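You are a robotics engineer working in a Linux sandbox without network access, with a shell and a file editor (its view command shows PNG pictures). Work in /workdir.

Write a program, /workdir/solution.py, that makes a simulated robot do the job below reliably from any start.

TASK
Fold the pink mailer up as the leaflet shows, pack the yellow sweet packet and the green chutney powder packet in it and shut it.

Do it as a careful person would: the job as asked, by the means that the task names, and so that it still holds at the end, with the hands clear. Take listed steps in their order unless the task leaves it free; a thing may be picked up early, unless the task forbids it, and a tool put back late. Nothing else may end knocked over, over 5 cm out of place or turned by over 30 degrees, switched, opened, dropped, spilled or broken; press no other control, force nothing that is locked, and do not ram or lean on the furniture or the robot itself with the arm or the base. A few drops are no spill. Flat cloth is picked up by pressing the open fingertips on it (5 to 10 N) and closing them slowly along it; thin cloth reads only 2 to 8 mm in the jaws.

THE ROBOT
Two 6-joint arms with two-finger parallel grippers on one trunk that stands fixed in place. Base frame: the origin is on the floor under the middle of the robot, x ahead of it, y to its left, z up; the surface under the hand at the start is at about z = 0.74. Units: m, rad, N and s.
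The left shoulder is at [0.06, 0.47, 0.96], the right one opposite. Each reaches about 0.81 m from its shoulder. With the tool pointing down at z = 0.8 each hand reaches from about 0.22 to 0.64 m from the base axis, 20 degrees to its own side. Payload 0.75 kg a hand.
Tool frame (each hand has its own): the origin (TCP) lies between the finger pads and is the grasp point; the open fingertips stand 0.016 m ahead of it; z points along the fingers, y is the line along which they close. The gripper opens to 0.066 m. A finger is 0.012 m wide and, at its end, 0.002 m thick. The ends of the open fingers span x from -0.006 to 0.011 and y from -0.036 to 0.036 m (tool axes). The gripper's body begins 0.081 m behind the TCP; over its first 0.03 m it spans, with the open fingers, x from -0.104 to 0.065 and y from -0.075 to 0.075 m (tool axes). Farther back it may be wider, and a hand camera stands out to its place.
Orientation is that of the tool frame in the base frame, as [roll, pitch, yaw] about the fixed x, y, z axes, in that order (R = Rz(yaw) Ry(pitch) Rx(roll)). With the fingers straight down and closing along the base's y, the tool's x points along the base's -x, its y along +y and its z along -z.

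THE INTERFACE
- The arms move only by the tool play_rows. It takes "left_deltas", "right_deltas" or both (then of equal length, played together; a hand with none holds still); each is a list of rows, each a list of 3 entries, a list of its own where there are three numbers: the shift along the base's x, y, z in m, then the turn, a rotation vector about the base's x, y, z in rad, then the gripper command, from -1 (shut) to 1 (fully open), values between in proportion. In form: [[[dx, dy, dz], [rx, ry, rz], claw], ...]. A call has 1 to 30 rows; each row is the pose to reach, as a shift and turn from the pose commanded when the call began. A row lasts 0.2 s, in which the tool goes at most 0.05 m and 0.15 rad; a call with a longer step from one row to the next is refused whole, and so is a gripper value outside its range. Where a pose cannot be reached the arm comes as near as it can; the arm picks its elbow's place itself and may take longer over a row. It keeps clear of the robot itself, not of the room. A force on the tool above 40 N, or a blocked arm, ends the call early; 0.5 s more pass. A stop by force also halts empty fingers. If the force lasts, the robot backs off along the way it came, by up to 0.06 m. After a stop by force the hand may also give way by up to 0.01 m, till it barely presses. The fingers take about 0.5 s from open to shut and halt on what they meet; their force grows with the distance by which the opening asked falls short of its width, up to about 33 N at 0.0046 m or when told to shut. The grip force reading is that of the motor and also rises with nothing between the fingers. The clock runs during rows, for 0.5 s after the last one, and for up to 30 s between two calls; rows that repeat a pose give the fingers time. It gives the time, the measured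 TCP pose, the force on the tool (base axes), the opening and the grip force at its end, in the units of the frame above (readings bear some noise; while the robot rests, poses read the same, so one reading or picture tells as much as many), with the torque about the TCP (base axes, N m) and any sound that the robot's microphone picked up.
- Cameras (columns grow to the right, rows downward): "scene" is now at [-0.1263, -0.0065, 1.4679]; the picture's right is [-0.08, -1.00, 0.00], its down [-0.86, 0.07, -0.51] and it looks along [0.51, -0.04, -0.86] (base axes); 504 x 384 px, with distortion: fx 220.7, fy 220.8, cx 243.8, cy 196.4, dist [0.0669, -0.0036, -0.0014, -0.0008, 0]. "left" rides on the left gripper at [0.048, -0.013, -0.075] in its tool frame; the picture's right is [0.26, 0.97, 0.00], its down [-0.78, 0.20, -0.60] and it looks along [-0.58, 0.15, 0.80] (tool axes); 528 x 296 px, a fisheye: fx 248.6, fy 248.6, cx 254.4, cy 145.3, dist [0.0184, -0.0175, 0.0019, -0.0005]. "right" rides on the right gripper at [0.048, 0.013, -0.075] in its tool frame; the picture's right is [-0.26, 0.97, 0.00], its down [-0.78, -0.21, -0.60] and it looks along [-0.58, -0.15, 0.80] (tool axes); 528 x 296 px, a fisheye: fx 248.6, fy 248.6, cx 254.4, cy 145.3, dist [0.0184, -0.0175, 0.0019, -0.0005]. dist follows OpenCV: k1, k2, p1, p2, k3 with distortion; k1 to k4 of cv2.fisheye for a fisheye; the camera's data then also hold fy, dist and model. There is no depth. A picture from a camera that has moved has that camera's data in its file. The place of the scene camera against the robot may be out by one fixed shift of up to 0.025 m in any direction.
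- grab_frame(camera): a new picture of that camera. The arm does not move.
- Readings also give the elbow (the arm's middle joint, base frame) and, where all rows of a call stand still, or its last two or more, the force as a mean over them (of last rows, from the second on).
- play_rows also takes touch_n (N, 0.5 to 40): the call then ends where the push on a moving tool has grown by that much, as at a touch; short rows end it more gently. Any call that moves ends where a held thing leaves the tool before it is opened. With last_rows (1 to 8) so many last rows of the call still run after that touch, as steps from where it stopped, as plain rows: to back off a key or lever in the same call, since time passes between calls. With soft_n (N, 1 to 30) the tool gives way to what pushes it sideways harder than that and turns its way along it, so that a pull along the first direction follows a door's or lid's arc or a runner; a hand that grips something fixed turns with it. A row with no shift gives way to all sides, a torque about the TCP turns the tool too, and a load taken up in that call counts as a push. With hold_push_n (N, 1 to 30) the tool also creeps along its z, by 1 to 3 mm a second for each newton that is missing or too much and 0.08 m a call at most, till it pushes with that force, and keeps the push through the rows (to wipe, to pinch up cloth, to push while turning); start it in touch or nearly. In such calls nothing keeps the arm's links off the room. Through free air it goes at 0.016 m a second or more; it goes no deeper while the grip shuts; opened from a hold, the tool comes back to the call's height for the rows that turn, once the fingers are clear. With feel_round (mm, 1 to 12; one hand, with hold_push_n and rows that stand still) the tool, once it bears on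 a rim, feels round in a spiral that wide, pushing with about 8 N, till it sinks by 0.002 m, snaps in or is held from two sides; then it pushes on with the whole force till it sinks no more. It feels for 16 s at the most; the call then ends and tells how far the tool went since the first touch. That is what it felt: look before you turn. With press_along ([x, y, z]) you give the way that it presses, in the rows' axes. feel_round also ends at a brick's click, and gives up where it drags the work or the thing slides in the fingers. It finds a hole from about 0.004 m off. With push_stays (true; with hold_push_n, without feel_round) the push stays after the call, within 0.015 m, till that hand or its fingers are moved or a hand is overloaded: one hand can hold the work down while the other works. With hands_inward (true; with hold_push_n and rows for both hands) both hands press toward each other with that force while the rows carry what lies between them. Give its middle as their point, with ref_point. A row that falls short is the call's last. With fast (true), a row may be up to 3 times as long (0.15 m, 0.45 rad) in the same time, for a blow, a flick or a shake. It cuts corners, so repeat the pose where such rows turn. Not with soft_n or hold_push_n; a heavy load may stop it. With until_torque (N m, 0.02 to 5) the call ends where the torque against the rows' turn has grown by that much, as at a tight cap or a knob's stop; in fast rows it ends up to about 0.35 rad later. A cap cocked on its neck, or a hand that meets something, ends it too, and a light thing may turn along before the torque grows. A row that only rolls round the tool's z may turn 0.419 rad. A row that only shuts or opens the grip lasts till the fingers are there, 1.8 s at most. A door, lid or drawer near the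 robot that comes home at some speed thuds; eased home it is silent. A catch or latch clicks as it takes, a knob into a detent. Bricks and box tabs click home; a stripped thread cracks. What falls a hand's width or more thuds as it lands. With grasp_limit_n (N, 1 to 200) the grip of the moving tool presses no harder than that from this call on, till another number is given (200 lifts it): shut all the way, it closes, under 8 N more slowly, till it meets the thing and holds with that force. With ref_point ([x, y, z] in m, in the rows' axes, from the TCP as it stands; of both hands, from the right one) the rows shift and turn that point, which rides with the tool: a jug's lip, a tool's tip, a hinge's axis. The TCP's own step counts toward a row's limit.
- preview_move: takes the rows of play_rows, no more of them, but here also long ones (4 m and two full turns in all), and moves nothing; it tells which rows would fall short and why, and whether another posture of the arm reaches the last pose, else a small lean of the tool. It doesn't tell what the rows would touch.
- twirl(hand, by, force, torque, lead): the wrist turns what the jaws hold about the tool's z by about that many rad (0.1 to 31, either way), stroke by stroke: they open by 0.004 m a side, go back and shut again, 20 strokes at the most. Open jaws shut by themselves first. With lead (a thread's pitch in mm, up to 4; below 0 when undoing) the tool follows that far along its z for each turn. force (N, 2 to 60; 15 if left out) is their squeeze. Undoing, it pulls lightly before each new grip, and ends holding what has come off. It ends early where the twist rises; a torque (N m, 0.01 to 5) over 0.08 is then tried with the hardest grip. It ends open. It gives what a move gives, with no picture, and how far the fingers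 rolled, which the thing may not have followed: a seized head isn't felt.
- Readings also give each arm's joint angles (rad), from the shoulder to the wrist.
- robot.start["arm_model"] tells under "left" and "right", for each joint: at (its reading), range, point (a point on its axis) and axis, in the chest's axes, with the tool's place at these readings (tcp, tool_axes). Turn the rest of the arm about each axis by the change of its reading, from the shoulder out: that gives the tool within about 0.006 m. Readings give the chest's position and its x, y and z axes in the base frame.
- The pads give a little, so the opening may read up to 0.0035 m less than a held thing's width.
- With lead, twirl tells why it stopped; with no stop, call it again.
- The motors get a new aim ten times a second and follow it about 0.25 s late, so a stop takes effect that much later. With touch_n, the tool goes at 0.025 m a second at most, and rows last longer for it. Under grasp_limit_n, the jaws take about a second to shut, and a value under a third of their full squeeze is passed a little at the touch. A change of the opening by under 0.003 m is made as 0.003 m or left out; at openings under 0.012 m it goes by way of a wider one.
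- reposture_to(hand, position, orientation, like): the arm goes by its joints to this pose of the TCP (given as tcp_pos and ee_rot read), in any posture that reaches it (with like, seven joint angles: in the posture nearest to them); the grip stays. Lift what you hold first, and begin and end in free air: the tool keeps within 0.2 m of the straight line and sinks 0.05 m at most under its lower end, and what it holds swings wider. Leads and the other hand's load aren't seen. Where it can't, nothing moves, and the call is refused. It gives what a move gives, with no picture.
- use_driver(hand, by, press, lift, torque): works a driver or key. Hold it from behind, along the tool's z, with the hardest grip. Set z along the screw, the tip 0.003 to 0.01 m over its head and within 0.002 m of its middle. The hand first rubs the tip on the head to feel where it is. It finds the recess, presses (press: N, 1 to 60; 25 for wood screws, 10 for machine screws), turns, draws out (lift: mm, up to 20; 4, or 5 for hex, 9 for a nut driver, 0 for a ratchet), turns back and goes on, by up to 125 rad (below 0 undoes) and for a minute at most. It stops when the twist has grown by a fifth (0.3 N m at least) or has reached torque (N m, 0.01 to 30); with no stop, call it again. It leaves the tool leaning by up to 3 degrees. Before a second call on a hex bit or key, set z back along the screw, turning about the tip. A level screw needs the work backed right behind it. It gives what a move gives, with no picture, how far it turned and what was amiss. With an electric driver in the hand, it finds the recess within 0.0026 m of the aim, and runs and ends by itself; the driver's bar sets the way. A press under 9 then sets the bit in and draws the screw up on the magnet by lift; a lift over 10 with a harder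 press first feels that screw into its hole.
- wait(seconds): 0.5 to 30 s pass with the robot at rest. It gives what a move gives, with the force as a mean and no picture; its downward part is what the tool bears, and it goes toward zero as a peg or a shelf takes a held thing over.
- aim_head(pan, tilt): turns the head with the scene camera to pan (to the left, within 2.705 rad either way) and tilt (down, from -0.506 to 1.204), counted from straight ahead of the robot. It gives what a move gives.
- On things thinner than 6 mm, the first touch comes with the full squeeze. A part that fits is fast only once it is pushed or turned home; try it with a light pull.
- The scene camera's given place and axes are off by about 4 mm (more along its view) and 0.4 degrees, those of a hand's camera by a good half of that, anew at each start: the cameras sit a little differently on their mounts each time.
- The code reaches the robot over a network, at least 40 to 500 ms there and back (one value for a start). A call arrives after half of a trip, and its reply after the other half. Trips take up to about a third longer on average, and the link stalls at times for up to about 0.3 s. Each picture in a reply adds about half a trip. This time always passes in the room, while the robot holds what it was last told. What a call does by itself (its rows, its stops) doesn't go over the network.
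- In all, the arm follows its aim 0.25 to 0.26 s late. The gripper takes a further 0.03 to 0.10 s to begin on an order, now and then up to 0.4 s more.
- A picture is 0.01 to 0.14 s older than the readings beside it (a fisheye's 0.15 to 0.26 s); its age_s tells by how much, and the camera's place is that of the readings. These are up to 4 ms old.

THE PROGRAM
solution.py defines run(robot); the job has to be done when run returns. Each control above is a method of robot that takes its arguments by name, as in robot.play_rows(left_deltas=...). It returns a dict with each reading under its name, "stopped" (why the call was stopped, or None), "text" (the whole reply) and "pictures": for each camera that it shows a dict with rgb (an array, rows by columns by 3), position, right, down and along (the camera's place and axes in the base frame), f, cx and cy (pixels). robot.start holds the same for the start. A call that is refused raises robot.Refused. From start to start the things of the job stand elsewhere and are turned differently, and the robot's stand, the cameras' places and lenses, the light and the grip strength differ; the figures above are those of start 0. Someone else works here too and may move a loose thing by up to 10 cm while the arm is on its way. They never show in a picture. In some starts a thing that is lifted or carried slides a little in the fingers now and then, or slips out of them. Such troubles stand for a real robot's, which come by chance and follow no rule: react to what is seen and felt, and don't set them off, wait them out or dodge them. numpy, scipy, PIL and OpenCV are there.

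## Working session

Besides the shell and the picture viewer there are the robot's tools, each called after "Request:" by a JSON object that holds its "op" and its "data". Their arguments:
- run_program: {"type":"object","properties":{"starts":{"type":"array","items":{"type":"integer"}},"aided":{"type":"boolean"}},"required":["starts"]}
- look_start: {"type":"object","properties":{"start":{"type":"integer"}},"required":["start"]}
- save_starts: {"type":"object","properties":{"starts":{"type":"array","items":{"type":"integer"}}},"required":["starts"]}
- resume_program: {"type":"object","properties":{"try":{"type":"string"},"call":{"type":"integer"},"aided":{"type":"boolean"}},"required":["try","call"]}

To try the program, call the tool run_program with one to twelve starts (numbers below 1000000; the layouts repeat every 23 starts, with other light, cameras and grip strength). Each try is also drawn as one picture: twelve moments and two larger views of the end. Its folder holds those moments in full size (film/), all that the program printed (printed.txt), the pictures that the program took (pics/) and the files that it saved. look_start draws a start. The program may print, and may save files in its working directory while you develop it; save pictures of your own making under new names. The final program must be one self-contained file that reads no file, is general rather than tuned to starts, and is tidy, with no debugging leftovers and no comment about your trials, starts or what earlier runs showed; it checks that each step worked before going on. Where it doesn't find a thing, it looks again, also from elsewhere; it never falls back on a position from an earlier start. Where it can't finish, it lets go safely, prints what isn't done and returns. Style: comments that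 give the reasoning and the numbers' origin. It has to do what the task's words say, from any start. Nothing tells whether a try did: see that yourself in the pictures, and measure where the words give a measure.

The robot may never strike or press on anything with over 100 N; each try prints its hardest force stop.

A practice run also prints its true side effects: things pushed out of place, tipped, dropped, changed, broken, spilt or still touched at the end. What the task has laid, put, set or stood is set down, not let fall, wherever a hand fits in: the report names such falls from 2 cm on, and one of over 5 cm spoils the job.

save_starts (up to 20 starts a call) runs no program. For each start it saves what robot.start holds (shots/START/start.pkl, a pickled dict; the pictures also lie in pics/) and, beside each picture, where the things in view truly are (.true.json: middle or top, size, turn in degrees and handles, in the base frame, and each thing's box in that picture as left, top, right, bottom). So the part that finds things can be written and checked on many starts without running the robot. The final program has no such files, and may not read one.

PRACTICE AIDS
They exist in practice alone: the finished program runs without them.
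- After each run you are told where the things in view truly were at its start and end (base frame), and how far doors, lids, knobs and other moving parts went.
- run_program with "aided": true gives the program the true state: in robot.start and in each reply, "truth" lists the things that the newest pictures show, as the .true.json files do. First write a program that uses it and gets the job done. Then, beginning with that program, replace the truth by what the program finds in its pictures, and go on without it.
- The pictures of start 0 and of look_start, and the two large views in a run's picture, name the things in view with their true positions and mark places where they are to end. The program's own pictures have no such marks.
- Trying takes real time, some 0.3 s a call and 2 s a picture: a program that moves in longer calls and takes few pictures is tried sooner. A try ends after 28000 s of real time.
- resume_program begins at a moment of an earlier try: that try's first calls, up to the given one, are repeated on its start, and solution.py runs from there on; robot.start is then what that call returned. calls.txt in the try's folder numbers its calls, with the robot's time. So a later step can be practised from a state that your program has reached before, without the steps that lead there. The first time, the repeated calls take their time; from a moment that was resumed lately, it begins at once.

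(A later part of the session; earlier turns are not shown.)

Request:
{"op": "run_program", "data": {"starts": [52,53,62,44,45,46,48,51,55,56], "aided": true}}

```text
start 52: the program ran to its end; ended at 986 s after 448 calls; force stops 0; side effects: none; picture: runs/071_start52/film.png
truly, at the start (base frame, m): pink mailer middle [0.294, -0.01, 0.741], turned -118.0 degrees; yellow sweet packet middle [0.522, 0.22, 0.751], turned -86.0 degrees; pink mailer inside top [0.297, -0.012, 0.743], turned -118.0 degrees; green chutney powder packet middle [0.32, -0.263, 0.749], turned -11.0 degrees; pink mailer left inner wall middle [0.382, 0.159, 0.741], turned to 0.0 degrees (shut 90.0, open 0.0); pink mailer left wall top middle [0.366, 0.129, 0.741], turned to 0.0 degrees (shut 90.0, open 0.0); pink mailer left outer wall middle [0.35, 0.098, 0.741], turned to -0.0 degrees (shut 90.0, open 0.0); pink mailer left front ear middle [0.269, 0.129, 0.741], turned to -0.0 degrees (shut 90.0, open 0.0); pink mailer left back ear middle [0.422, 0.049, 0.741], turned to 0.0 degrees (shut 90.0, open 0.0); pink mailer right back ear middle [0.318, -0.15, 0.741], turned to 0.0 degrees (shut 90.0, open 0.0); pink mailer left lid wing middle [0.496, 0.0, 0.741], turned to 0.0 degrees (shut 90.0, open 0.0); pink mailer front wall middle [0.216, 0.03, 0.741], turned to 0.0 degrees (shut 90.0, open 0.0); pink mailer right lid wing middle [0.401, -0.182, 0.741], turned to 0.0 degrees (shut 90.0, open 0.0); pink mailer right outer wall middle [0.237, -0.119, 0.741], turned to -0.0 degrees (shut 90.0, open 0.0); pink mailer right wall top middle [0.221, -0.15, 0.741], turned to 0.0 degrees (shut 90.0, open 0.0); pink mailer back wall middle [0.372, -0.051, 0.741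], turned to -0.0 degrees (shut 90.0, open 0.0)
truly, at the end (base frame, m): pink mailer left wall top middle [0.39, 0.089, 0.805], turned to 88.4 degrees (shut 90.0, open 0.0); pink mailer right wall top middle [0.393, -0.087, 0.805], turned to 87.0 degrees (shut 90.0, open 0.0); pink mailer left outer wall middle [0.39, 0.092, 0.773], turned to 89.6 degrees (shut 90.0, open 0.0); pink mailer right outer wall middle [0.393, -0.09, 0.773], turned to 89.6 degrees (shut 90.0, open 0.0); pink mailer left inner wall middle [0.39, 0.085, 0.774], turned to 91.0 degrees (shut 90.0, open 0.0); pink mailer right inner wall middle [0.393, -0.083, 0.774], turned to 92.4 degrees (shut 90.0, open 0.0); pink mailer lid middle [0.392, 0.001, 0.802], turned to 91.2 degrees (shut 90.0, open 0.0); pink mailer front wall middle [0.334, 0.0, 0.773], turned to 89.2 degrees (shut 90.0, open 0.0); leaflet middle [0.708, -0.018, 0.873], turned -91.0 degrees
truly, parts that move: pink mailer left inner wall turns from 90 (shut) to 0 (open) degrees: 0 at the start, 0 to 108.4 on the way, 91 at the end; pink mailer left wall top turns from 90 (shut) to 0 (open) degrees: 0 at the start, 0 to 98 on the way, 88.4 at the end; pink mailer left outer wall turns from 90 (shut) to 0 (open) degrees: -0 at the start, -0.1 to 90.5 on the way, 89.6 at the end; pink mailer left front ear turns from 90 (shut) to 0 (open) degrees: -0 at the start, -54.6 to 153.6 on the way, 89.5 at the end; pink mailer left back ear turns from 90 (shut) to 0 (open) degrees: 0 at the start, -51.9 to 152.2 on the way, 89.5 at the end; pink mailer right back ear turns from 90 (shut) to 0 (open) degrees: 0 at the start, -53.6 to 150.5 on the way, 89.5 at the end; pink mailer left lid wing turns from 90 (shut) to 0 (open) degrees: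 0 at the start, 0 to 91.5 on the way, 89 at the end; pink mailer front wall turns from 90 (shut) to 0 (open) degrees: 0 at the start, 0 to 154 on the way, 89.2 at the end
done {'liw': 91, 'lwt': 88, 'low': 90, 'lfe': 90, 'lbe': 90, 'rbe': 90, 'lw': 89, 'fw': 89, 'rw': 89, 'row': 90, 'rwt': 87, 'bw': 91, 'riw': 92, 'l': 91, 'f': 88, 'rfe': 90}

start 53: the program ran to its end; ended at 1030 s after 458 calls; force stops 0; side effects: none; picture: runs/071_start53/film.png
truly, at the start (base frame, m): pink mailer middle [0.377, -0.113, 0.741], turned -96.0 degrees; yellow sweet packet middle [0.333, 0.194, 0.751], turned 15.0 degrees; pink mailer inside top [0.381, -0.114, 0.743], turned -96.0 degrees; green chutney powder packet middle [0.47, -0.326, 0.749], turned -63.0 degrees; pink mailer left outer wall middle [0.389, 0.009, 0.741], turned to -0.0 degrees (shut 90.0, open 0.0); pink mailer left wall top middle [0.393, 0.043, 0.741], turned to 0.0 degrees (shut 90.0, open 0.0); pink mailer left front ear middle [0.302, 0.007, 0.741], turned to -0.0 degrees (shut 90.0, open 0.0); pink mailer left inner wall middle [0.396, 0.078, 0.741], turned to 0.0 degrees (shut 90.0, open 0.0); pink mailer right back ear middle [0.453, -0.233, 0.741], turned to 0.0 degrees (shut 90.0, open 0.0); pink mailer right wall top middle [0.362, -0.27, 0.741], turned to 0.0 degrees (shut 90.0, open 0.0); pink mailer right inner wall middle [0.359, -0.304, 0.741], turned to 0.0 degrees (shut 90.0, open 0.0); pink mailer right outer wall middle [0.366, -0.235, 0.741], turned to -0.0 degrees (shut 90.0, open 0.0); pink mailer right lid wing middle [0.542, -0.232, 0.741], turned to 0.0 degrees (shut 90.0, open 0.0); pink mailer left back ear middle [0.475, -0.01, 0.741], turned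 to 0.0 degrees (shut 90.0, open 0.0); pink mailer front wall middle [0.29, -0.105, 0.741], turned to 0.0 degrees (shut 90.0, open 0.0); pink mailer back wall middle [0.465, -0.122, 0.741], turned to -0.0 degrees (shut 90.0, open 0.0)
truly, at the end (base frame, m): pink mailer left wall top middle [0.392, 0.078, 0.805], turned to 88.0 degrees (shut 90.0, open 0.0); pink mailer right wall top middle [0.392, -0.097, 0.805], turned to 87.3 degrees (shut 90.0, open 0.0); pink mailer left outer wall middle [0.392, 0.082, 0.773], turned to 89.6 degrees (shut 90.0, open 0.0); pink mailer right outer wall middle [0.392, -0.1, 0.773], turned to 89.6 degrees (shut 90.0, open 0.0); pink mailer left inner wall middle [0.392, 0.075, 0.774], turned to 91.4 degrees (shut 90.0, open 0.0); pink mailer right inner wall middle [0.392, -0.093, 0.774], turned to 92.0 degrees (shut 90.0, open 0.0); pink mailer lid middle [0.393, -0.009, 0.802], turned to 91.2 degrees (shut 90.0, open 0.0); pink mailer front wall middle [0.336, -0.009, 0.773], turned to 89.2 degrees (shut 90.0, open 0.0); leaflet middle [0.81, -0.1, 0.873], turned -89.0 degrees
truly, parts that move: pink mailer left outer wall turns from 90 (shut) to 0 (open) degrees: -0 at the start, -0 to 90.4 on the way, 89.6 at the end; pink mailer left wall top turns from 90 (shut) to 0 (open) degrees: 0 at the start, -0.2 to 97.9 on the way, 88 at the end; pink mailer left front ear turns from 90 (shut) to 0 (open) degrees: -0 at the start, -61.8 to 152.3 on the way, 89.5 at the end; pink mailer left inner wall turns from 90 (shut) to 0 (open) degrees: 0 at the start, 0 to 109.4 on the way, 91.4 at the end; pink mailer right back ear turns from 90 (shut) to 0 (open) degrees: 0 at the start, -53 to 149.8 on the way, 89.5 at the end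; pink mailer right wall top turns from 90 (shut) to 0 (open) degrees: 0 at the start, 0 to 99.6 on the way, 87.3 at the end; pink mailer right inner wall turns from 90 (shut) to 0 (open) degrees: 0 at the start, 0 to 109 on the way, 92 at the end; pink mailer right outer wall turns from 90 (shut) to 0 (open) degrees: -0 at the start, -0.1 to 90.7 on the way, 89.6 at the end
done {'low': 90, 'lwt': 88, 'lfe': 90, 'liw': 91, 'rbe': 90, 'rwt': 87, 'riw': 92, 'row': 90, 'rw': 89, 'lbe': 90, 'fw': 89, 'bw': 91, 'rfe': 90, 'l': 91, 'lw': 89, 'f': 88}

start 62: the program ran to its end; ended at 962 s after 469 calls; force stops 0; side effects: none; picture: runs/071_start62/film.png
truly, at the start (base frame, m): pink mailer middle [0.362, -0.042, 0.741], turned -84.0 degrees; yellow sweet packet middle [0.5, 0.2, 0.751], turned -108.0 degrees; pink mailer inside top [0.366, -0.041, 0.743], turned -84.0 degrees; green chutney powder packet middle [0.564, -0.233, 0.749], turned 87.0 degrees; pink mailer left wall top middle [0.345, 0.115, 0.741], turned to 0.0 degrees (shut 90.0, open 0.0); pink mailer left inner wall middle [0.341, 0.149, 0.741], turned to 0.0 degrees (shut 90.0, open 0.0); pink mailer right front ear middle [0.289, -0.163, 0.741], turned to -0.0 degrees (shut 90.0, open 0.0); pink mailer left outer wall middle [0.349, 0.08, 0.741], turned to -0.0 degrees (shut 90.0, open 0.0); pink mailer right outer wall middle [0.376, -0.163, 0.741], turned to -0.0 degrees (shut 90.0, open 0.0); pink mailer right wall top middle [0.38, -0.198, 0.741], turned to 0.0 degrees (shut 90.0, open 0.0); pink mailer left front ear middle [0.264, 0.06, 0.741], turned to -0.0 degrees (shut 90.0, open 0.0); pink mailer right inner wall middle [0.384, -0.232, 0.741], turned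 to 0.0 degrees (shut 90.0, open 0.0); pink mailer front wall middle [0.275, -0.051, 0.741], turned to 0.0 degrees (shut 90.0, open 0.0); pink mailer left back ear middle [0.436, 0.08, 0.741], turned to 0.0 degrees (shut 90.0, open 0.0); pink mailer right back ear middle [0.461, -0.144, 0.741], turned to 0.0 degrees (shut 90.0, open 0.0); pink mailer back wall middle [0.45, -0.032, 0.741], turned to -0.0 degrees (shut 90.0, open 0.0)
truly, at the end (base frame, m): pink mailer right wall top middle [0.4, -0.091, 0.805], turned to 87.6 degrees (shut 90.0, open 0.0); pink mailer left wall top middle [0.396, 0.085, 0.805], turned to 87.2 degrees (shut 90.0, open 0.0); pink mailer right outer wall middle [0.4, -0.094, 0.773], turned to 89.6 degrees (shut 90.0, open 0.0); pink mailer left outer wall middle [0.396, 0.088, 0.773], turned to 89.6 degrees (shut 90.0, open 0.0); pink mailer right inner wall middle [0.4, -0.087, 0.774], turned to 91.8 degrees (shut 90.0, open 0.0); pink mailer left inner wall middle [0.396, 0.081, 0.774], turned to 92.1 degrees (shut 90.0, open 0.0); pink mailer lid middle [0.399, -0.003, 0.802], turned to 91.2 degrees (shut 90.0, open 0.0); pink mailer front wall middle [0.341, -0.005, 0.773], turned to 89.2 degrees (shut 90.0, open 0.0); leaflet middle [0.753, 0.01, 0.873], turned -94.0 degrees
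truly, parts that move: pink mailer left wall top turns from 90 (shut) to 0 (open) degrees: 0 at the start, -0.1 to 97.9 on the way, 87.2 at the end; pink mailer left inner wall turns from 90 (shut) to 0 (open) degrees: 0 at the start, 0 to 109.2 on the way, 92.1 at the end; pink mailer right front ear turns from 90 (shut) to 0 (open) degrees: -0 at the start, -55.2 to 154.8 on the way, 89.5 at the end; pink mailer left outer wall turns from 90 (shut) to 0 (open) degrees: -0 at the start, -0 to 90.5 on the way, 89.6 at the end; pink mailer right outer wall turns from 90 (shut) to 0 (open) degrees: -0 at the start, -0.1 to 90.6 on the way, 89.6 at the end; pink mailer right wall top turns from 90 (shut) to 0 (open) degrees: 0 at the start, 0 to 99.5 on the way, 87.6 at the end; pink mailer left front ear turns from 90 (shut) to 0 (open) degrees: -0 at the start, -55.2 to 153.3 on the way, 89.5 at the end; pink mailer right inner wall turns from 90 (shut) to 0 (open) degrees: 0 at the start, 0 to 108.4 on the way, 91.8 at the end
Trying to make room: the yellow packet is not in the jaws.
done {'lwt': 87, 'liw': 92, 'rfe': 90, 'low': 90, 'row': 90, 'rwt': 88, 'lfe': 90, 'riw': 92, 'fw': 89, 'lbe': 90, 'rbe': 90, 'bw': 91, 'lw': 89, 'rw': 89, 'l': 91, 'f': 88}

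start 44: the program ran to its end; ended at 906 s after 419 calls; force stops 5, the hardest at 56 N; side effects: none; picture: runs/071_start44/film.png
truly, at the start (base frame, m): pink mailer middle [0.316, -0.042, 0.741], turned -107.0 degrees; yellow sweet packet middle [0.407, 0.278, 0.751], turned 99.0 degrees; pink mailer inside top [0.32, -0.043, 0.743], turned -107.0 degrees; green chutney powder packet middle [0.38, -0.278, 0.749], turned -154.0 degrees; pink mailer right outer wall middle [0.281, -0.159, 0.741], turned to -0.0 degrees (shut 90.0, open 0.0); pink mailer right back ear middle [0.367, -0.174, 0.741], turned to 0.0 degrees (shut 90.0, open 0.0); pink mailer right wall top middle [0.271, -0.193, 0.741], turned to 0.0 degrees (shut 90.0, open 0.0); pink mailer left inner wall middle [0.371, 0.142, 0.741], turned to 0.0 degrees (shut 90.0, open 0.0); pink mailer left wall top middle [0.361, 0.109, 0.741], turned to 0.0 degrees (shut 90.0, open 0.0); pink mailer left outer wall middle [0.351, 0.075, 0.741], turned to -0.0 degrees (shut 90.0, open 0.0); pink mailer right inner wall middle [0.261, -0.225, 0.741], turned to 0.0 degrees (shut 90.0, open 0.0); pink mailer left front ear middle [0.266, 0.091, 0.741], turned to -0.0 degrees (shut 90.0, open 0.0); pink mailer back wall middle [0.401, -0.067, 0.741], turned to -0.0 degrees (shut 90.0, open 0.0); pink mailer right front ear middle [0.201, -0.125, 0.741], turned to -0.0 degrees (shut 90.0, open 0.0); pink mailer right lid wing middle [0.454, -0.19, 0.741], turned to 0.0 degrees (shut 90.0, open 0.0); pink mailer left back ear middle [0.432, 0.041, 0.741], turned to 0.0 degrees (shut 90.0, open 0.0)
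truly, at the end (base frame, m): pink mailer middle [0.468, 0.045, 0.741], turned -110.0 degrees; yellow sweet packet middle [0.595, 0.278, 0.751], turned 0.0 degrees; pink mailer inside top [0.471, 0.044, 0.743], turned -110.0 degrees; green chutney powder packet middle [0.596, -0.303, 0.749], turned 0.0 degrees; pink mailer left inner wall middle [0.511, 0.168, 0.823], turned to 10.1 degrees (shut 90.0, open 0.0); pink mailer left wall top middle [0.513, 0.174, 0.789], turned to 46.3 degrees (shut 90.0, open 0.0); pink mailer right inner wall middle [0.427, -0.068, 0.827], turned to 9.7 degrees (shut 90.0, open 0.0); pink mailer right lid wing middle [0.491, -0.072, 0.86], turned to 1.4 degrees (shut 90.0, open 0.0); pink mailer left lid wing middle [0.557, 0.122, 0.86], turned to 8.7 degrees (shut 90.0, open 0.0); pink mailer right wall top middle [0.424, -0.077, 0.794], turned to 45.8 degrees (shut 90.0, open 0.0); pink mailer left outer wall middle [0.506, 0.152, 0.764], turned to 44.1 degrees (shut 90.0, open 0.0); pink mailer left front ear middle [0.468, 0.138, 0.771], turned to 90.2 degrees (shut 90.0, open 0.0); pink mailer left back ear middle [0.528, 0.116, 0.773], turned to 91.0 degrees (shut 90.0, open 0.0); pink mailer right outer wall middle [0.43, -0.059, 0.766], turned to 51.3 degrees (shut 90.0, open 0.0); pink mailer right back ear middle [0.469, -0.048, 0.773], turned to 89.6 degrees (shut 90.0, open 0.0); pink mailer right front ear middle [0.41, -0.026, 0.771], turned to 91.4 degrees (shut 90.0, open 0.0)
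truly, parts that move: pink mailer right outer wall turns from 90 (shut) to 0 (open) degrees: -0 at the start, -0.1 to 90.5 on the way, 51.3 at the end; pink mailer right back ear turns from 90 (shut) to 0 (open) degrees: 0 at the start, -53.8 to 150.5 on the way, 89.6 at the end; pink mailer right wall top turns from 90 (shut) to 0 (open) degrees: 0 at the start, 0 to 80 on the way, 45.8 at the end; pink mailer left inner wall turns from 90 (shut) to 0 (open) degrees: 0 at the start, 0 to 24.4 on the way, 10.1 at the end; pink mailer left wall top turns from 90 (shut) to 0 (open) degrees: 0 at the start, 0 to 81 on the way, 46.3 at the end; pink mailer left outer wall turns from 90 (shut) to 0 (open) degrees: -0 at the start, -0.1 to 90.5 on the way, 44.1 at the end; pink mailer right inner wall turns from 90 (shut) to 0 (open) degrees: 0 at the start, 0 to 23.1 on the way, 9.7 at the end; pink mailer left front ear turns from 90 (shut) to 0 (open) degrees: -0 at the start, -57.3 to 151.9 on the way, 90.2 at the end
Trying to roll the sides in: stopped in row 13 (left hand): the force on the tool passed its limit at 56 N (the readings are from after the stop); the commanded pose is now the measured one.
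Trying to roll the sides in: stopped in row 13 (left hand): the force on the tool passed its limit at 49 N (the readings are from after the stop); the commanded pose is now the measured one.
Trying to roll the sides in: stopped in row 13 (right hand): the force on the tool passed its limit at 54 N (the readings are from after the stop); the commanded pose is now the measured one.
Trying to roll the sides in: stopped in row 12 (right hand): the force on the tool passed its limit at 49 N (the readings are from after the stop); the commanded pose is now the measured one.
Trying to roll the sides in: stopped in row 16 (left hand): the force on the tool passed its limit at 47 N (the readings are from after the stop); the commanded pose is now the measured one.
FAILED 12 roll the sides in gave up

start 45: the program ran to its end; ended at 976 s after 436 calls; force stops 0; side effects: none; picture: runs/071_start45/film.png
truly, at the start (base frame, m): pink mailer middle [0.355, 0.099, 0.741], turned -109.0 degrees; yellow sweet packet middle [0.519, 0.298, 0.751], turned 54.0 degrees; pink mailer inside top [0.359, 0.098, 0.743], turned -109.0 degrees; green chutney powder packet middle [0.558, -0.181, 0.749], turned 109.0 degrees; pink mailer right wall top middle [0.305, -0.05, 0.741], turned to 0.0 degrees (shut 90.0, open 0.0); pink mailer right outer wall middle [0.316, -0.017, 0.741], turned to -0.0 degrees (shut 90.0, open 0.0); pink mailer right inner wall middle [0.294, -0.083, 0.741], turned to 0.0 degrees (shut 90.0, open 0.0); pink mailer right front ear middle [0.237, 0.02, 0.741], turned to -0.0 degrees (shut 90.0, open 0.0); pink mailer left front ear middle [0.309, 0.233, 0.741], turned to -0.0 degrees (shut 90.0, open 0.0); pink mailer left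 outer wall middle [0.394, 0.215, 0.741], turned to -0.0 degrees (shut 90.0, open 0.0); pink mailer left wall top middle [0.405, 0.248, 0.741], turned to 0.0 degrees (shut 90.0, open 0.0); pink mailer left inner wall middle [0.416, 0.28, 0.741], turned to 0.0 degrees (shut 90.0, open 0.0); pink mailer right back ear middle [0.401, -0.035, 0.741], turned to 0.0 degrees (shut 90.0, open 0.0); pink mailer front wall middle [0.272, 0.127, 0.741], turned to 0.0 degrees (shut 90.0, open 0.0); pink mailer left back ear middle [0.473, 0.178, 0.741], turned to 0.0 degrees (shut 90.0, open 0.0); pink mailer back wall middle [0.439, 0.071, 0.741], turned to -0.0 degrees (shut 90.0, open 0.0)
truly, at the end (base frame, m): pink mailer left wall top middle [0.386, 0.089, 0.805], turned to 89.2 degrees (shut 90.0, open 0.0); pink mailer right wall top middle [0.388, -0.086, 0.805], turned to 87.1 degrees (shut 90.0, open 0.0); pink mailer left outer wall middle [0.385, 0.093, 0.773], turned to 89.6 degrees (shut 90.0, open 0.0); pink mailer right outer wall middle [0.388, -0.089, 0.773], turned to 89.6 degrees (shut 90.0, open 0.0); pink mailer left inner wall middle [0.386, 0.086, 0.774], turned to 90.2 degrees (shut 90.0, open 0.0); pink mailer right inner wall middle [0.388, -0.082, 0.774], turned to 92.3 degrees (shut 90.0, open 0.0); pink mailer lid middle [0.387, 0.002, 0.802], turned to 91.2 degrees (shut 90.0, open 0.0); pink mailer front wall middle [0.33, 0.001, 0.773], turned to 89.2 degrees (shut 90.0, open 0.0)
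truly, parts that move: pink mailer right wall top turns from 90 (shut) to 0 (open) degrees: 0 at the start, 0 to 99.1 on the way, 87.1 at the end; pink mailer right outer wall turns from 90 (shut) to 0 (open) degrees: -0 at the start, -4.4 to 90.5 on the way, 89.6 at the end; pink mailer right inner wall turns from 90 (shut) to 0 (open) degrees: 0 at the start, 0 to 109.1 on the way, 92.3 at the end; pink mailer right front ear turns from 90 (shut) to 0 (open) degrees: -0 at the start, -55.8 to 154.5 on the way, 89.5 at the end; pink mailer left front ear turns from 90 (shut) to 0 (open) degrees: -0 at the start, -55.8 to 152.8 on the way, 89.5 at the end; pink mailer left outer wall turns from 90 (shut) to 0 (open) degrees: -0 at the start, -0 to 90.4 on the way, 89.6 at the end; pink mailer left wall top turns from 90 (shut) to 0 (open) degrees: 0 at the start, -0.5 to 98.1 on the way, 89.2 at the end; pink mailer left inner wall turns from 90 (shut) to 0 (open) degrees: 0 at the start, 0 to 108.9 on the way, 90.2 at the end
done {'rwt': 87, 'row': 90, 'riw': 92, 'rfe': 90, 'lfe': 90, 'low': 90, 'lwt': 89, 'liw': 90, 'rbe': 90, 'fw': 89, 'lbe': 90, 'bw': 91, 'rw': 89, 'lw': 89, 'l': 91, 'f': 88}

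start 46: the program ran to its end; ended at 1141 s after 507 calls; force stops 0; side effects: none; picture: runs/071_start46/film.png
truly, at the start (base frame, m): pink mailer middle [0.264, 0.007, 0.741], turned -75.0 degrees; yellow sweet packet middle [0.51, 0.197, 0.751], turned 143.0 degrees; pink mailer inside top [0.268, 0.008, 0.743], turned -75.0 degrees; green chutney powder packet middle [0.473, -0.266, 0.749], turned -167.0 degrees; pink mailer right inner wall middle [0.314, -0.178, 0.741], turned to 0.0 degrees (shut 90.0, open 0.0); pink mailer right wall top middle [0.305, -0.145, 0.741], turned to 0.0 degrees (shut 90.0, open 0.0); pink mailer right outer wall middle [0.296, -0.111, 0.741], turned to -0.0 degrees (shut 90.0, open 0.0); pink mailer right back ear middle [0.377, -0.079, 0.741], turned to 0.0 degrees (shut 90.0, open 0.0); pink mailer right front ear middle [0.21, -0.124, 0.741], turned to -0.0 degrees (shut 90.0, open 0.0); pink mailer left outer wall middle [0.232, 0.126, 0.741], turned to -0.0 degrees (shut 90.0, open 0.0); pink mailer left back ear middle [0.318, 0.138, 0.741], turned to 0.0 degrees (shut 90.0, open 0.0); pink mailer left wall top middle [0.223, 0.159, 0.741], turned to 0.0 degrees (shut 90.0, open 0.0); pink mailer left inner wall middle [0.214, 0.192, 0.741], turned to 0.0 degrees (shut 90.0, open 0.0); pink mailer back wall middle [0.349, 0.03, 0.741], turned to -0.0 degrees (shut 90.0, open 0.0); pink mailer right lid wing middle [0.46, -0.046, 0.741], turned to 0.0 degrees (shut 90.0, open 0.0); pink mailer left front ear middle [0.151, 0.093, 0.741], turned to -0.0 degrees (shut 90.0, open 0.0)
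truly, at the end (base frame, m): pink mailer right wall top middle [0.394, -0.091, 0.805], turned to 88.4 degrees (shut 90.0, open 0.0); pink mailer left wall top middle [0.386, 0.084, 0.805], turned to 87.2 degrees (shut 90.0, open 0.0); pink mailer right outer wall middle [0.394, -0.095, 0.773], turned to 89.6 degrees (shut 90.0, open 0.0); pink mailer left outer wall middle [0.386, 0.087, 0.773], turned to 89.6 degrees (shut 90.0, open 0.0); pink mailer right inner wall middle [0.394, -0.087, 0.774], turned to 91.0 degrees (shut 90.0, open 0.0); pink mailer left inner wall middle [0.387, 0.08, 0.774], turned to 92.1 degrees (shut 90.0, open 0.0); pink mailer lid middle [0.391, -0.004, 0.802], turned to 91.2 degrees (shut 90.0, open 0.0); pink mailer front wall middle [0.333, -0.006, 0.773], turned to 89.2 degrees (shut 90.0, open 0.0); leaflet middle [0.704, -0.004, 0.873], turned -86.0 degrees
truly, parts that move: pink mailer right inner wall turns from 90 (shut) to 0 (open) degrees: 0 at the start, 0 to 108.4 on the way, 91 at the end; pink mailer right wall top turns from 90 (shut) to 0 (open) degrees: 0 at the start, 0 to 99.3 on the way, 88.4 at the end; pink mailer right outer wall turns from 90 (shut) to 0 (open) degrees: -0 at the start, -0.1 to 90.5 on the way, 89.6 at the end; pink mailer right back ear turns from 90 (shut) to 0 (open) degrees: 0 at the start, -53.9 to 152.2 on the way, 89.5 at the end; pink mailer right front ear turns from 90 (shut) to 0 (open) degrees: -0 at the start, -51.5 to 154.8 on the way, 89.5 at the end; pink mailer left outer wall turns from 90 (shut) to 0 (open) degrees: -0 at the start, -0.1 to 90.4 on the way, 89.6 at the end; pink mailer left back ear turns from 90 (shut) to 0 (open) degrees: 0 at the start, -51.6 to 150.5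 on the way, 89.5 at the end; pink mailer left wall top turns from 90 (shut) to 0 (open) degrees: 0 at the start, -0.3 to 97.9 on the way, 87.2 at the end
Trying to pack the right packet: the green packet has moved.
Trying to pack the right packet: the green packet is not in the jaws.
done {'riw': 91, 'rwt': 88, 'row': 90, 'rbe': 90, 'rfe': 90, 'low': 90, 'lbe': 90, 'lwt': 87, 'liw': 92, 'bw': 91, 'rw': 89, 'lfe': 90, 'lw': 89, 'l': 91, 'f': 88, 'fw': 89}

start 48: the program ran to its end; ended at 1086 s after 458 calls; force stops 0; side effects: none; picture: runs/071_start48/film.png
truly, at the start (base frame, m): pink mailer middle [0.318, 0.007, 0.741], turned -122.0 degrees; yellow sweet packet middle [0.423, 0.277, 0.751], turned 49.0 degrees; pink mailer inside top [0.321, 0.005, 0.743], turned -122.0 degrees; green chutney powder packet middle [0.418, -0.259, 0.749], turned 66.0 degrees; pink mailer right outer wall middle [0.253, -0.097, 0.741], turned to -0.0 degrees (shut 90.0, open 0.0); pink mailer front wall middle [0.244, 0.053, 0.741], turned to 0.0 degrees (shut 90.0, open 0.0); pink mailer right wall top middle [0.235, -0.127, 0.741], turned to 0.0 degrees (shut 90.0, open 0.0); pink mailer right back ear middle [0.332, -0.134, 0.741], turned to 0.0 degrees (shut 90.0, open 0.0); pink mailer left front ear middle [0.304, 0.148, 0.741], turned to -0.0 degrees (shut 90.0, open 0.0); pink mailer right inner wall middle [0.217, -0.156, 0.741], turned to 0.0 degrees (shut 90.0, open 0.0); pink mailer right front ear middle [0.185, -0.043, 0.741], turned to -0.0 degrees (shut 90.0, open 0.0); pink mailer left outer wall middle [0.383, 0.111, 0.741], turned to -0.0 degrees (shut 90.0, open 0.0); pink mailer back wall middle [0.393, -0.039, 0.741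], turned to -0.0 degrees (shut 90.0, open 0.0); pink mailer left wall top middle [0.401, 0.141, 0.741], turned to 0.0 degrees (shut 90.0, open 0.0); pink mailer right lid wing middle [0.412, -0.172, 0.741], turned to 0.0 degrees (shut 90.0, open 0.0); pink mailer left inner wall middle [0.419, 0.17, 0.741], turned to 0.0 degrees (shut 90.0, open 0.0)
truly, at the end (base frame, m): pink mailer left wall top middle [0.383, 0.079, 0.805], turned to 88.8 degrees (shut 90.0, open 0.0); pink mailer right wall top middle [0.384, -0.096, 0.805], turned to 82.8 degrees (shut 90.0, open 0.0); pink mailer left outer wall middle [0.383, 0.083, 0.773], turned to 89.6 degrees (shut 90.0, open 0.0); pink mailer right outer wall middle [0.384, -0.099, 0.773], turned to 89.6 degrees (shut 90.0, open 0.0); pink mailer right inner wall middle [0.384, -0.092, 0.774], turned to 96.5 degrees (shut 90.0, open 0.0); pink mailer left inner wall middle [0.383, 0.075, 0.774], turned to 90.5 degrees (shut 90.0, open 0.0); pink mailer lid middle [0.384, -0.008, 0.802], turned to 91.2 degrees (shut 90.0, open 0.0); pink mailer front wall middle [0.327, -0.009, 0.773], turned to 89.2 degrees (shut 90.0, open 0.0); leaflet middle [0.702, 0.035, 0.873], turned -90.0 degrees
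truly, parts that move: pink mailer right outer wall turns from 90 (shut) to 0 (open) degrees: -0 at the start, -0.1 to 90.5 on the way, 89.6 at the end; pink mailer front wall turns from 90 (shut) to 0 (open) degrees: 0 at the start, 0 to 154.5 on the way, 89.2 at the end; pink mailer right wall top turns from 90 (shut) to 0 (open) degrees: 0 at the start, 0 to 99.2 on the way, 82.8 at the end; pink mailer right back ear turns from 90 (shut) to 0 (open) degrees: 0 at the start, -53.5 to 150.1 on the way, 89.5 at the end; pink mailer left front ear turns from 90 (shut) to 0 (open) degrees: -0 at the start, -56.8 to 152.9 on the way, 89.5 at the end; pink mailer right inner wall turns from 90 (shut) to 0 (open) degrees: 0 at the start, 0 to 108.8 on the way, 96.5 at the end; pink mailer right front ear turns from 90 (shut) to 0 (open) degrees: -0 at the start, -56.8 to 152.9 on the way, 89.5 at the end; pink mailer left outer wall turns from 90 (shut) to 0 (open) degrees: -0 at the start, -0.1 to 90.4 on the way, 89.6 at the end
done {'row': 90, 'fw': 89, 'rwt': 83, 'rbe': 90, 'lfe': 90, 'riw': 96, 'rfe': 90, 'low': 90, 'bw': 91, 'lwt': 89, 'rw': 89, 'liw': 90, 'l': 91, 'f': 88, 'lbe': 90, 'lw': 89}

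start 51: the program ran to its end; ended at 979 s after 451 calls; force stops 0; side effects: none; picture: runs/071_start51/film.png
truly, at the start (base frame, m): pink mailer middle [0.316, 0.008, 0.741], turned -90.0 degrees; yellow sweet packet middle [0.488, 0.173, 0.751], turned 1.0 degrees; pink mailer inside top [0.32, 0.008, 0.743], turned -90.0 degrees; green chutney powder packet middle [0.511, -0.198, 0.749], turned 23.0 degrees; pink mailer right outer wall middle [0.316, -0.114, 0.741], turned to -0.0 degrees (shut 90.0, open 0.0); pink mailer right wall top middle [0.316, -0.149, 0.741], turned to 0.0 degrees (shut 90.0, open 0.0); pink mailer right back ear middle [0.403, -0.104, 0.741], turned to 0.0 degrees (shut 90.0, open 0.0); pink mailer right inner wall middle [0.316, -0.183, 0.741], turned to 0.0 degrees (shut 90.0, open 0.0); pink mailer right front ear middle [0.229, -0.104, 0.741], turned to -0.0 degrees (shut 90.0, open 0.0); pink mailer back wall middle [0.404, 0.008, 0.741], turned to -0.0 degrees (shut 90.0, open 0.0); pink mailer right lid wing middle [0.491, -0.095, 0.741], turned to 0.0 degrees (shut 90.0, open 0.0); pink mailer left outer wall middle [0.316, 0.131, 0.741], turned to -0.0 degrees (shut 90.0, open 0.0); pink mailer front wall middle [0.228, 0.008, 0.741], turned to 0.0 degrees (shut 90.0, open 0.0); pink mailer left wall top middle [0.316, 0.166, 0.741], turned to 0.0 degrees (shut 90.0, open 0.0); pink mailer left inner wall middle [0.316, 0.2, 0.741], turned to 0.0 degrees (shut 90.0, open 0.0); pink mailer left back ear middle [0.403, 0.121, 0.741], turned to 0.0 degrees (shut 90.0, open 0.0)
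truly, at the end (base frame, m): pink mailer right wall top middle [0.394, -0.087, 0.805], turned to 81.7 degrees (shut 90.0, open 0.0); pink mailer left wall top middle [0.389, 0.088, 0.805], turned to 89.4 degrees (shut 90.0, open 0.0); pink mailer right outer wall middle [0.394, -0.091, 0.773], turned to 89.6 degrees (shut 90.0, open 0.0); pink mailer left outer wall middle [0.389, 0.091, 0.773], turned to 89.6 degrees (shut 90.0, open 0.0); pink mailer right inner wall middle [0.394, -0.084, 0.774], turned to 97.6 degrees (shut 90.0, open 0.0); pink mailer left inner wall middle [0.39, 0.084, 0.774], turned to 89.9 degrees (shut 90.0, open 0.0); pink mailer lid middle [0.392, 0.0, 0.802], turned to 91.2 degrees (shut 90.0, open 0.0); pink mailer front wall middle [0.335, -0.001, 0.773], turned to 89.2 degrees (shut 90.0, open 0.0); leaflet middle [0.747, -0.066, 0.873], turned -97.0 degrees
truly, parts that move: pink mailer right outer wall turns from 90 (shut) to 0 (open) degrees: -0 at the start, -4.2 to 90.6 on the way, 89.6 at the end; pink mailer right wall top turns from 90 (shut) to 0 (open) degrees: 0 at the start, 0 to 99.2 on the way, 81.7 at the end; pink mailer right back ear turns from 90 (shut) to 0 (open) degrees: 0 at the start, -54.2 to 147.9 on the way, 89.5 at the end; pink mailer right inner wall turns from 90 (shut) to 0 (open) degrees: 0 at the start, 0 to 109.2 on the way, 97.6 at the end; pink mailer right front ear turns from 90 (shut) to 0 (open) degrees: -0 at the start, -49.2 to 155.4 on the way, 89.5 at the end; pink mailer back wall turns from 90 (shut) to 0 (open) degrees: -0 at the start, -0 to 154.8 on the way, 91.2 at the end; pink mailer right lid wing turns from 90 (shut) to 0 (open) degrees: 0 at the start, -0.7 to 92.3 on the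 way, 89 at the end; pink mailer left outer wall turns from 90 (shut) to 0 (open) degrees: -0 at the start, -0 to 90.5 on the way, 89.6 at the end
Trying to make room: the yellow packet has moved.
done {'row': 90, 'rwt': 82, 'rbe': 90, 'riw': 98, 'rfe': 90, 'bw': 91, 'rw': 89, 'low': 90, 'fw': 89, 'lwt': 89, 'liw': 90, 'lbe': 90, 'lfe': 90, 'lw': 89, 'l': 91, 'f': 88}

start 55: the program ran to its end; ended at 928 s after 437 calls; force stops 0; side effects: none; picture: runs/071_start55/film.png
truly, at the start (base frame, m): pink mailer middle [0.254, 0.083, 0.741], turned -98.0 degrees; yellow sweet packet middle [0.389, 0.328, 0.751], turned 18.0 degrees; pink mailer inside top [0.258, 0.083, 0.743], turned -98.0 degrees; green chutney powder packet middle [0.392, -0.147, 0.749], turned 76.0 degrees; pink mailer left wall top middle [0.277, 0.239, 0.741], turned to 0.0 degrees (shut 90.0, open 0.0); pink mailer left back ear middle [0.356, 0.182, 0.741], turned to 0.0 degrees (shut 90.0, open 0.0); pink mailer left inner wall middle [0.282, 0.273, 0.741], turned to 0.0 degrees (shut 90.0, open 0.0); pink mailer left outer wall middle [0.272, 0.204, 0.741], turned to -0.0 degrees (shut 90.0, open 0.0); pink mailer left lid wing middle [0.442, 0.159, 0.741], turned to 0.0 degrees (shut 90.0, open 0.0); pink mailer right back ear middle [0.323, -0.041, 0.741], turned to 0.0 degrees (shut 90.0, open 0.0); pink mailer right outer wall middle [0.236, -0.038, 0.741], turned to -0.0 degrees (shut 90.0, open 0.0); pink mailer left front ear middle [0.185, 0.207, 0.741], turned to -0.0 degrees (shut 90.0, open 0.0); pink mailer right wall top middle [0.231, -0.072, 0.741], turned to 0.0 degrees (shut 90.0, open 0.0); pink mailer back wall middle [0.341, 0.07, 0.741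], turned to -0.0 degrees (shut 90.0, open 0.0); pink mailer right inner wall middle [0.226, -0.106, 0.741], turned to 0.0 degrees (shut 90.0, open 0.0); pink mailer right lid wing middle [0.412, -0.044, 0.741], turned to 0.0 degrees (shut 90.0, open 0.0)
truly, at the end (base frame, m): pink mailer left wall top middle [0.393, 0.089, 0.805], turned to 87.2 degrees (shut 90.0, open 0.0); pink mailer right wall top middle [0.395, -0.087, 0.805], turned to 85.0 degrees (shut 90.0, open 0.0); pink mailer left outer wall middle [0.393, 0.092, 0.773], turned to 89.6 degrees (shut 90.0, open 0.0); pink mailer right outer wall middle [0.395, -0.09, 0.773], turned to 89.6 degrees (shut 90.0, open 0.0); pink mailer left inner wall middle [0.393, 0.085, 0.774], turned to 92.1 degrees (shut 90.0, open 0.0); pink mailer right inner wall middle [0.395, -0.083, 0.774], turned to 94.3 degrees (shut 90.0, open 0.0); pink mailer lid middle [0.394, 0.001, 0.802], turned to 91.2 degrees (shut 90.0, open 0.0); pink mailer front wall middle [0.337, 0.001, 0.773], turned to 89.2 degrees (shut 90.0, open 0.0); leaflet middle [0.712, 0.094, 0.873], turned -89.0 degrees
truly, parts that move: pink mailer left wall top turns from 90 (shut) to 0 (open) degrees: 0 at the start, 0 to 98.2 on the way, 87.2 at the end; pink mailer left back ear turns from 90 (shut) to 0 (open) degrees: 0 at the start, -51.9 to 149.5 on the way, 89.5 at the end; pink mailer left inner wall turns from 90 (shut) to 0 (open) degrees: 0 at the start, 0 to 108.9 on the way, 92.1 at the end; pink mailer left outer wall turns from 90 (shut) to 0 (open) degrees: -0 at the start, -0 to 90.4 on the way, 89.6 at the end; pink mailer left lid wing turns from 90 (shut) to 0 (open) degrees: 0 at the start, 0 to 91.7 on the way, 89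 at the end; pink mailer right back ear turns from 90 (shut) to 0 (open) degrees: 0 at the start, -53.9 to 147.8 on the way, 89.5 at the end; pink mailer right outer wall turns from 90 (shut) to 0 (open) degrees: -0 at the start, -0.1 to 90.5 on the way, 89.6 at the end; pink mailer left front ear turns from 90 (shut) to 0 (open) degrees: -0 at the start, -61.7 to 152.5 on the way, 89.5 at the end
done {'lwt': 87, 'lbe': 90, 'liw': 92, 'low': 90, 'lw': 89, 'rbe': 90, 'row': 90, 'lfe': 90, 'rwt': 85, 'bw': 91, 'riw': 94, 'rw': 89, 'fw': 89, 'l': 91, 'f': 88, 'rfe': 90}

start 56: the program ran to its end; ended at 1099 s after 445 calls; force stops 0; side effects: none; picture: runs/071_start56/film.png
truly, at the start (base frame, m): pink mailer middle [0.34, 0.121, 0.741], turned -67.0 degrees; yellow sweet packet middle [0.287, 0.404, 0.751], turned -135.0 degrees; pink mailer inside top [0.343, 0.123, 0.743], turned -67.0 degrees; green chutney powder packet middle [0.303, -0.111, 0.749], turned 85.0 degrees; pink mailer right front ear middle [0.304, -0.016, 0.741], turned to -0.0 degrees (shut 90.0, open 0.0); pink mailer front wall middle [0.259, 0.087, 0.741], turned to 0.0 degrees (shut 90.0, open 0.0); pink mailer right outer wall middle [0.388, 0.009, 0.741], turned to -0.0 degrees (shut 90.0, open 0.0); pink mailer right wall top middle [0.402, -0.023, 0.741], turned to 0.0 degrees (shut 90.0, open 0.0); pink mailer right inner wall middle [0.415, -0.055, 0.741], turned to 0.0 degrees (shut 90.0, open 0.0); pink mailer right back ear middle [0.464, 0.052, 0.741], turned to 0.0 degrees (shut 90.0, open 0.0); pink mailer left front ear middle [0.216, 0.191, 0.741], turned to -0.0 degrees (shut 90.0, open 0.0); pink mailer back wall middle [0.421, 0.156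, 0.741], turned to -0.0 degrees (shut 90.0, open 0.0); pink mailer left outer wall middle [0.291, 0.234, 0.741], turned to -0.0 degrees (shut 90.0, open 0.0); pink mailer left wall top middle [0.278, 0.266, 0.741], turned to 0.0 degrees (shut 90.0, open 0.0); pink mailer left back ear middle [0.375, 0.259, 0.741], turned to 0.0 degrees (shut 90.0, open 0.0); pink mailer right lid wing middle [0.541, 0.096, 0.741], turned to 0.0 degrees (shut 90.0, open 0.0)
truly, at the end (base frame, m): pink mailer right wall top middle [0.394, -0.04, 0.805], turned to 86.4 degrees (shut 90.0, open 0.0); pink mailer left wall top middle [0.391, 0.135, 0.805], turned to 88.9 degrees (shut 90.0, open 0.0); pink mailer left outer wall middle [0.391, 0.138, 0.773], turned to 89.6 degrees (shut 90.0, open 0.0); pink mailer right outer wall middle [0.394, -0.044, 0.773], turned to 89.6 degrees (shut 90.0, open 0.0); pink mailer right inner wall middle [0.394, -0.037, 0.774], turned to 92.9 degrees (shut 90.0, open 0.0); pink mailer left inner wall middle [0.391, 0.131, 0.774], turned to 90.5 degrees (shut 90.0, open 0.0); pink mailer lid middle [0.393, 0.047, 0.802], turned to 91.2 degrees (shut 90.0, open 0.0); pink mailer front wall middle [0.336, 0.046, 0.773], turned to 89.2 degrees (shut 90.0, open 0.0); leaflet middle [0.763, 0.067, 0.873], turned -93.0 degrees
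truly, parts that move: pink mailer right front ear turns from 90 (shut) to 0 (open) degrees: -0 at the start, -53.3 to 155.5 on the way, 89.5 at the end; pink mailer front wall turns from 90 (shut) to 0 (open) degrees: 0 at the start, 0 to 153.4 on the way, 89.2 at the end; pink mailer right outer wall turns from 90 (shut) to 0 (open) degrees: -0 at the start, -0.1 to 90.5 on the way, 89.6 at the end; pink mailer right wall top turns from 90 (shut) to 0 (open) degrees: 0 at the start, 0 to 99 on the way, 86.4 at the end; pink mailer right inner wall turns from 90 (shut) to 0 (open) degrees: 0 at the start, 0 to 106.2 on the way, 92.9 at the end; pink mailer right back ear turns from 90 (shut) to 0 (open) degrees: 0 at the start, -53.5 to 149.2 on the way, 89.5 at the end; pink mailer left front ear turns from 90 (shut) to 0 (open) degrees: -0 at the start, -53.3 to 153.1 on the way, 89.5 at the end; pink mailer back wall turns from 90 (shut) to 0 (open) degrees: -0 at the start, -0 to 154.6 on the way, 91.2 at the end
done {'rfe': 90, 'fw': 89, 'row': 90, 'rwt': 86, 'riw': 93, 'rbe': 90, 'lfe': 90, 'bw': 91, 'low': 90, 'lwt': 89, 'lbe': 90, 'rw': 89, 'liw': 90, 'lw': 89, 'l': 91, 'f': 88}
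```

```bash
cd /workdir && ls src && wc -l src/* && grep -n "== " runs/071_start44/log.txt | head -40
```

```text
a_geo.py
b_arm.py
c_net.py
d_see.py
e_eyes.py
f_job.py
g_setup.py
h_packets.py
i_body.py
j_lid.py
k_run.py
z_dev.py
zz.py
  115 src/a_geo.py
  279 src/b_arm.py
   71 src/c_net.py
  219 src/d_see.py
   79 src/e_eyes.py
  203 src/f_job.py
  127 src/g_setup.py
  217 src/h_packets.py
  346 src/i_body.py
  109 src/j_lid.py
   61 src/k_run.py
  133 src/z_dev.py
    1 src/zz.py
 1960 total
2:== 0 find the things @3 t=3
9:== 1 make room @21 t=25
30:== 2 square the blank up @49 t=87
55:== 3 lift the lid @99 t=150
76:== 4 move the blank into reach @122 t=201
93:== 5 fold the front wall @144 t=229
127:== 6 fold the back wall @182 t=320
148:== 7 fold the left ears @205 t=378
173:== 8 fold the right ears @232 t=454
198:== 9 raise the right side @259 t=530
216:== 10 raise the left side @279 t=583
234:== 11 crease the sides @299 t=636
244:== 12 roll the sides in @311 t=666
```

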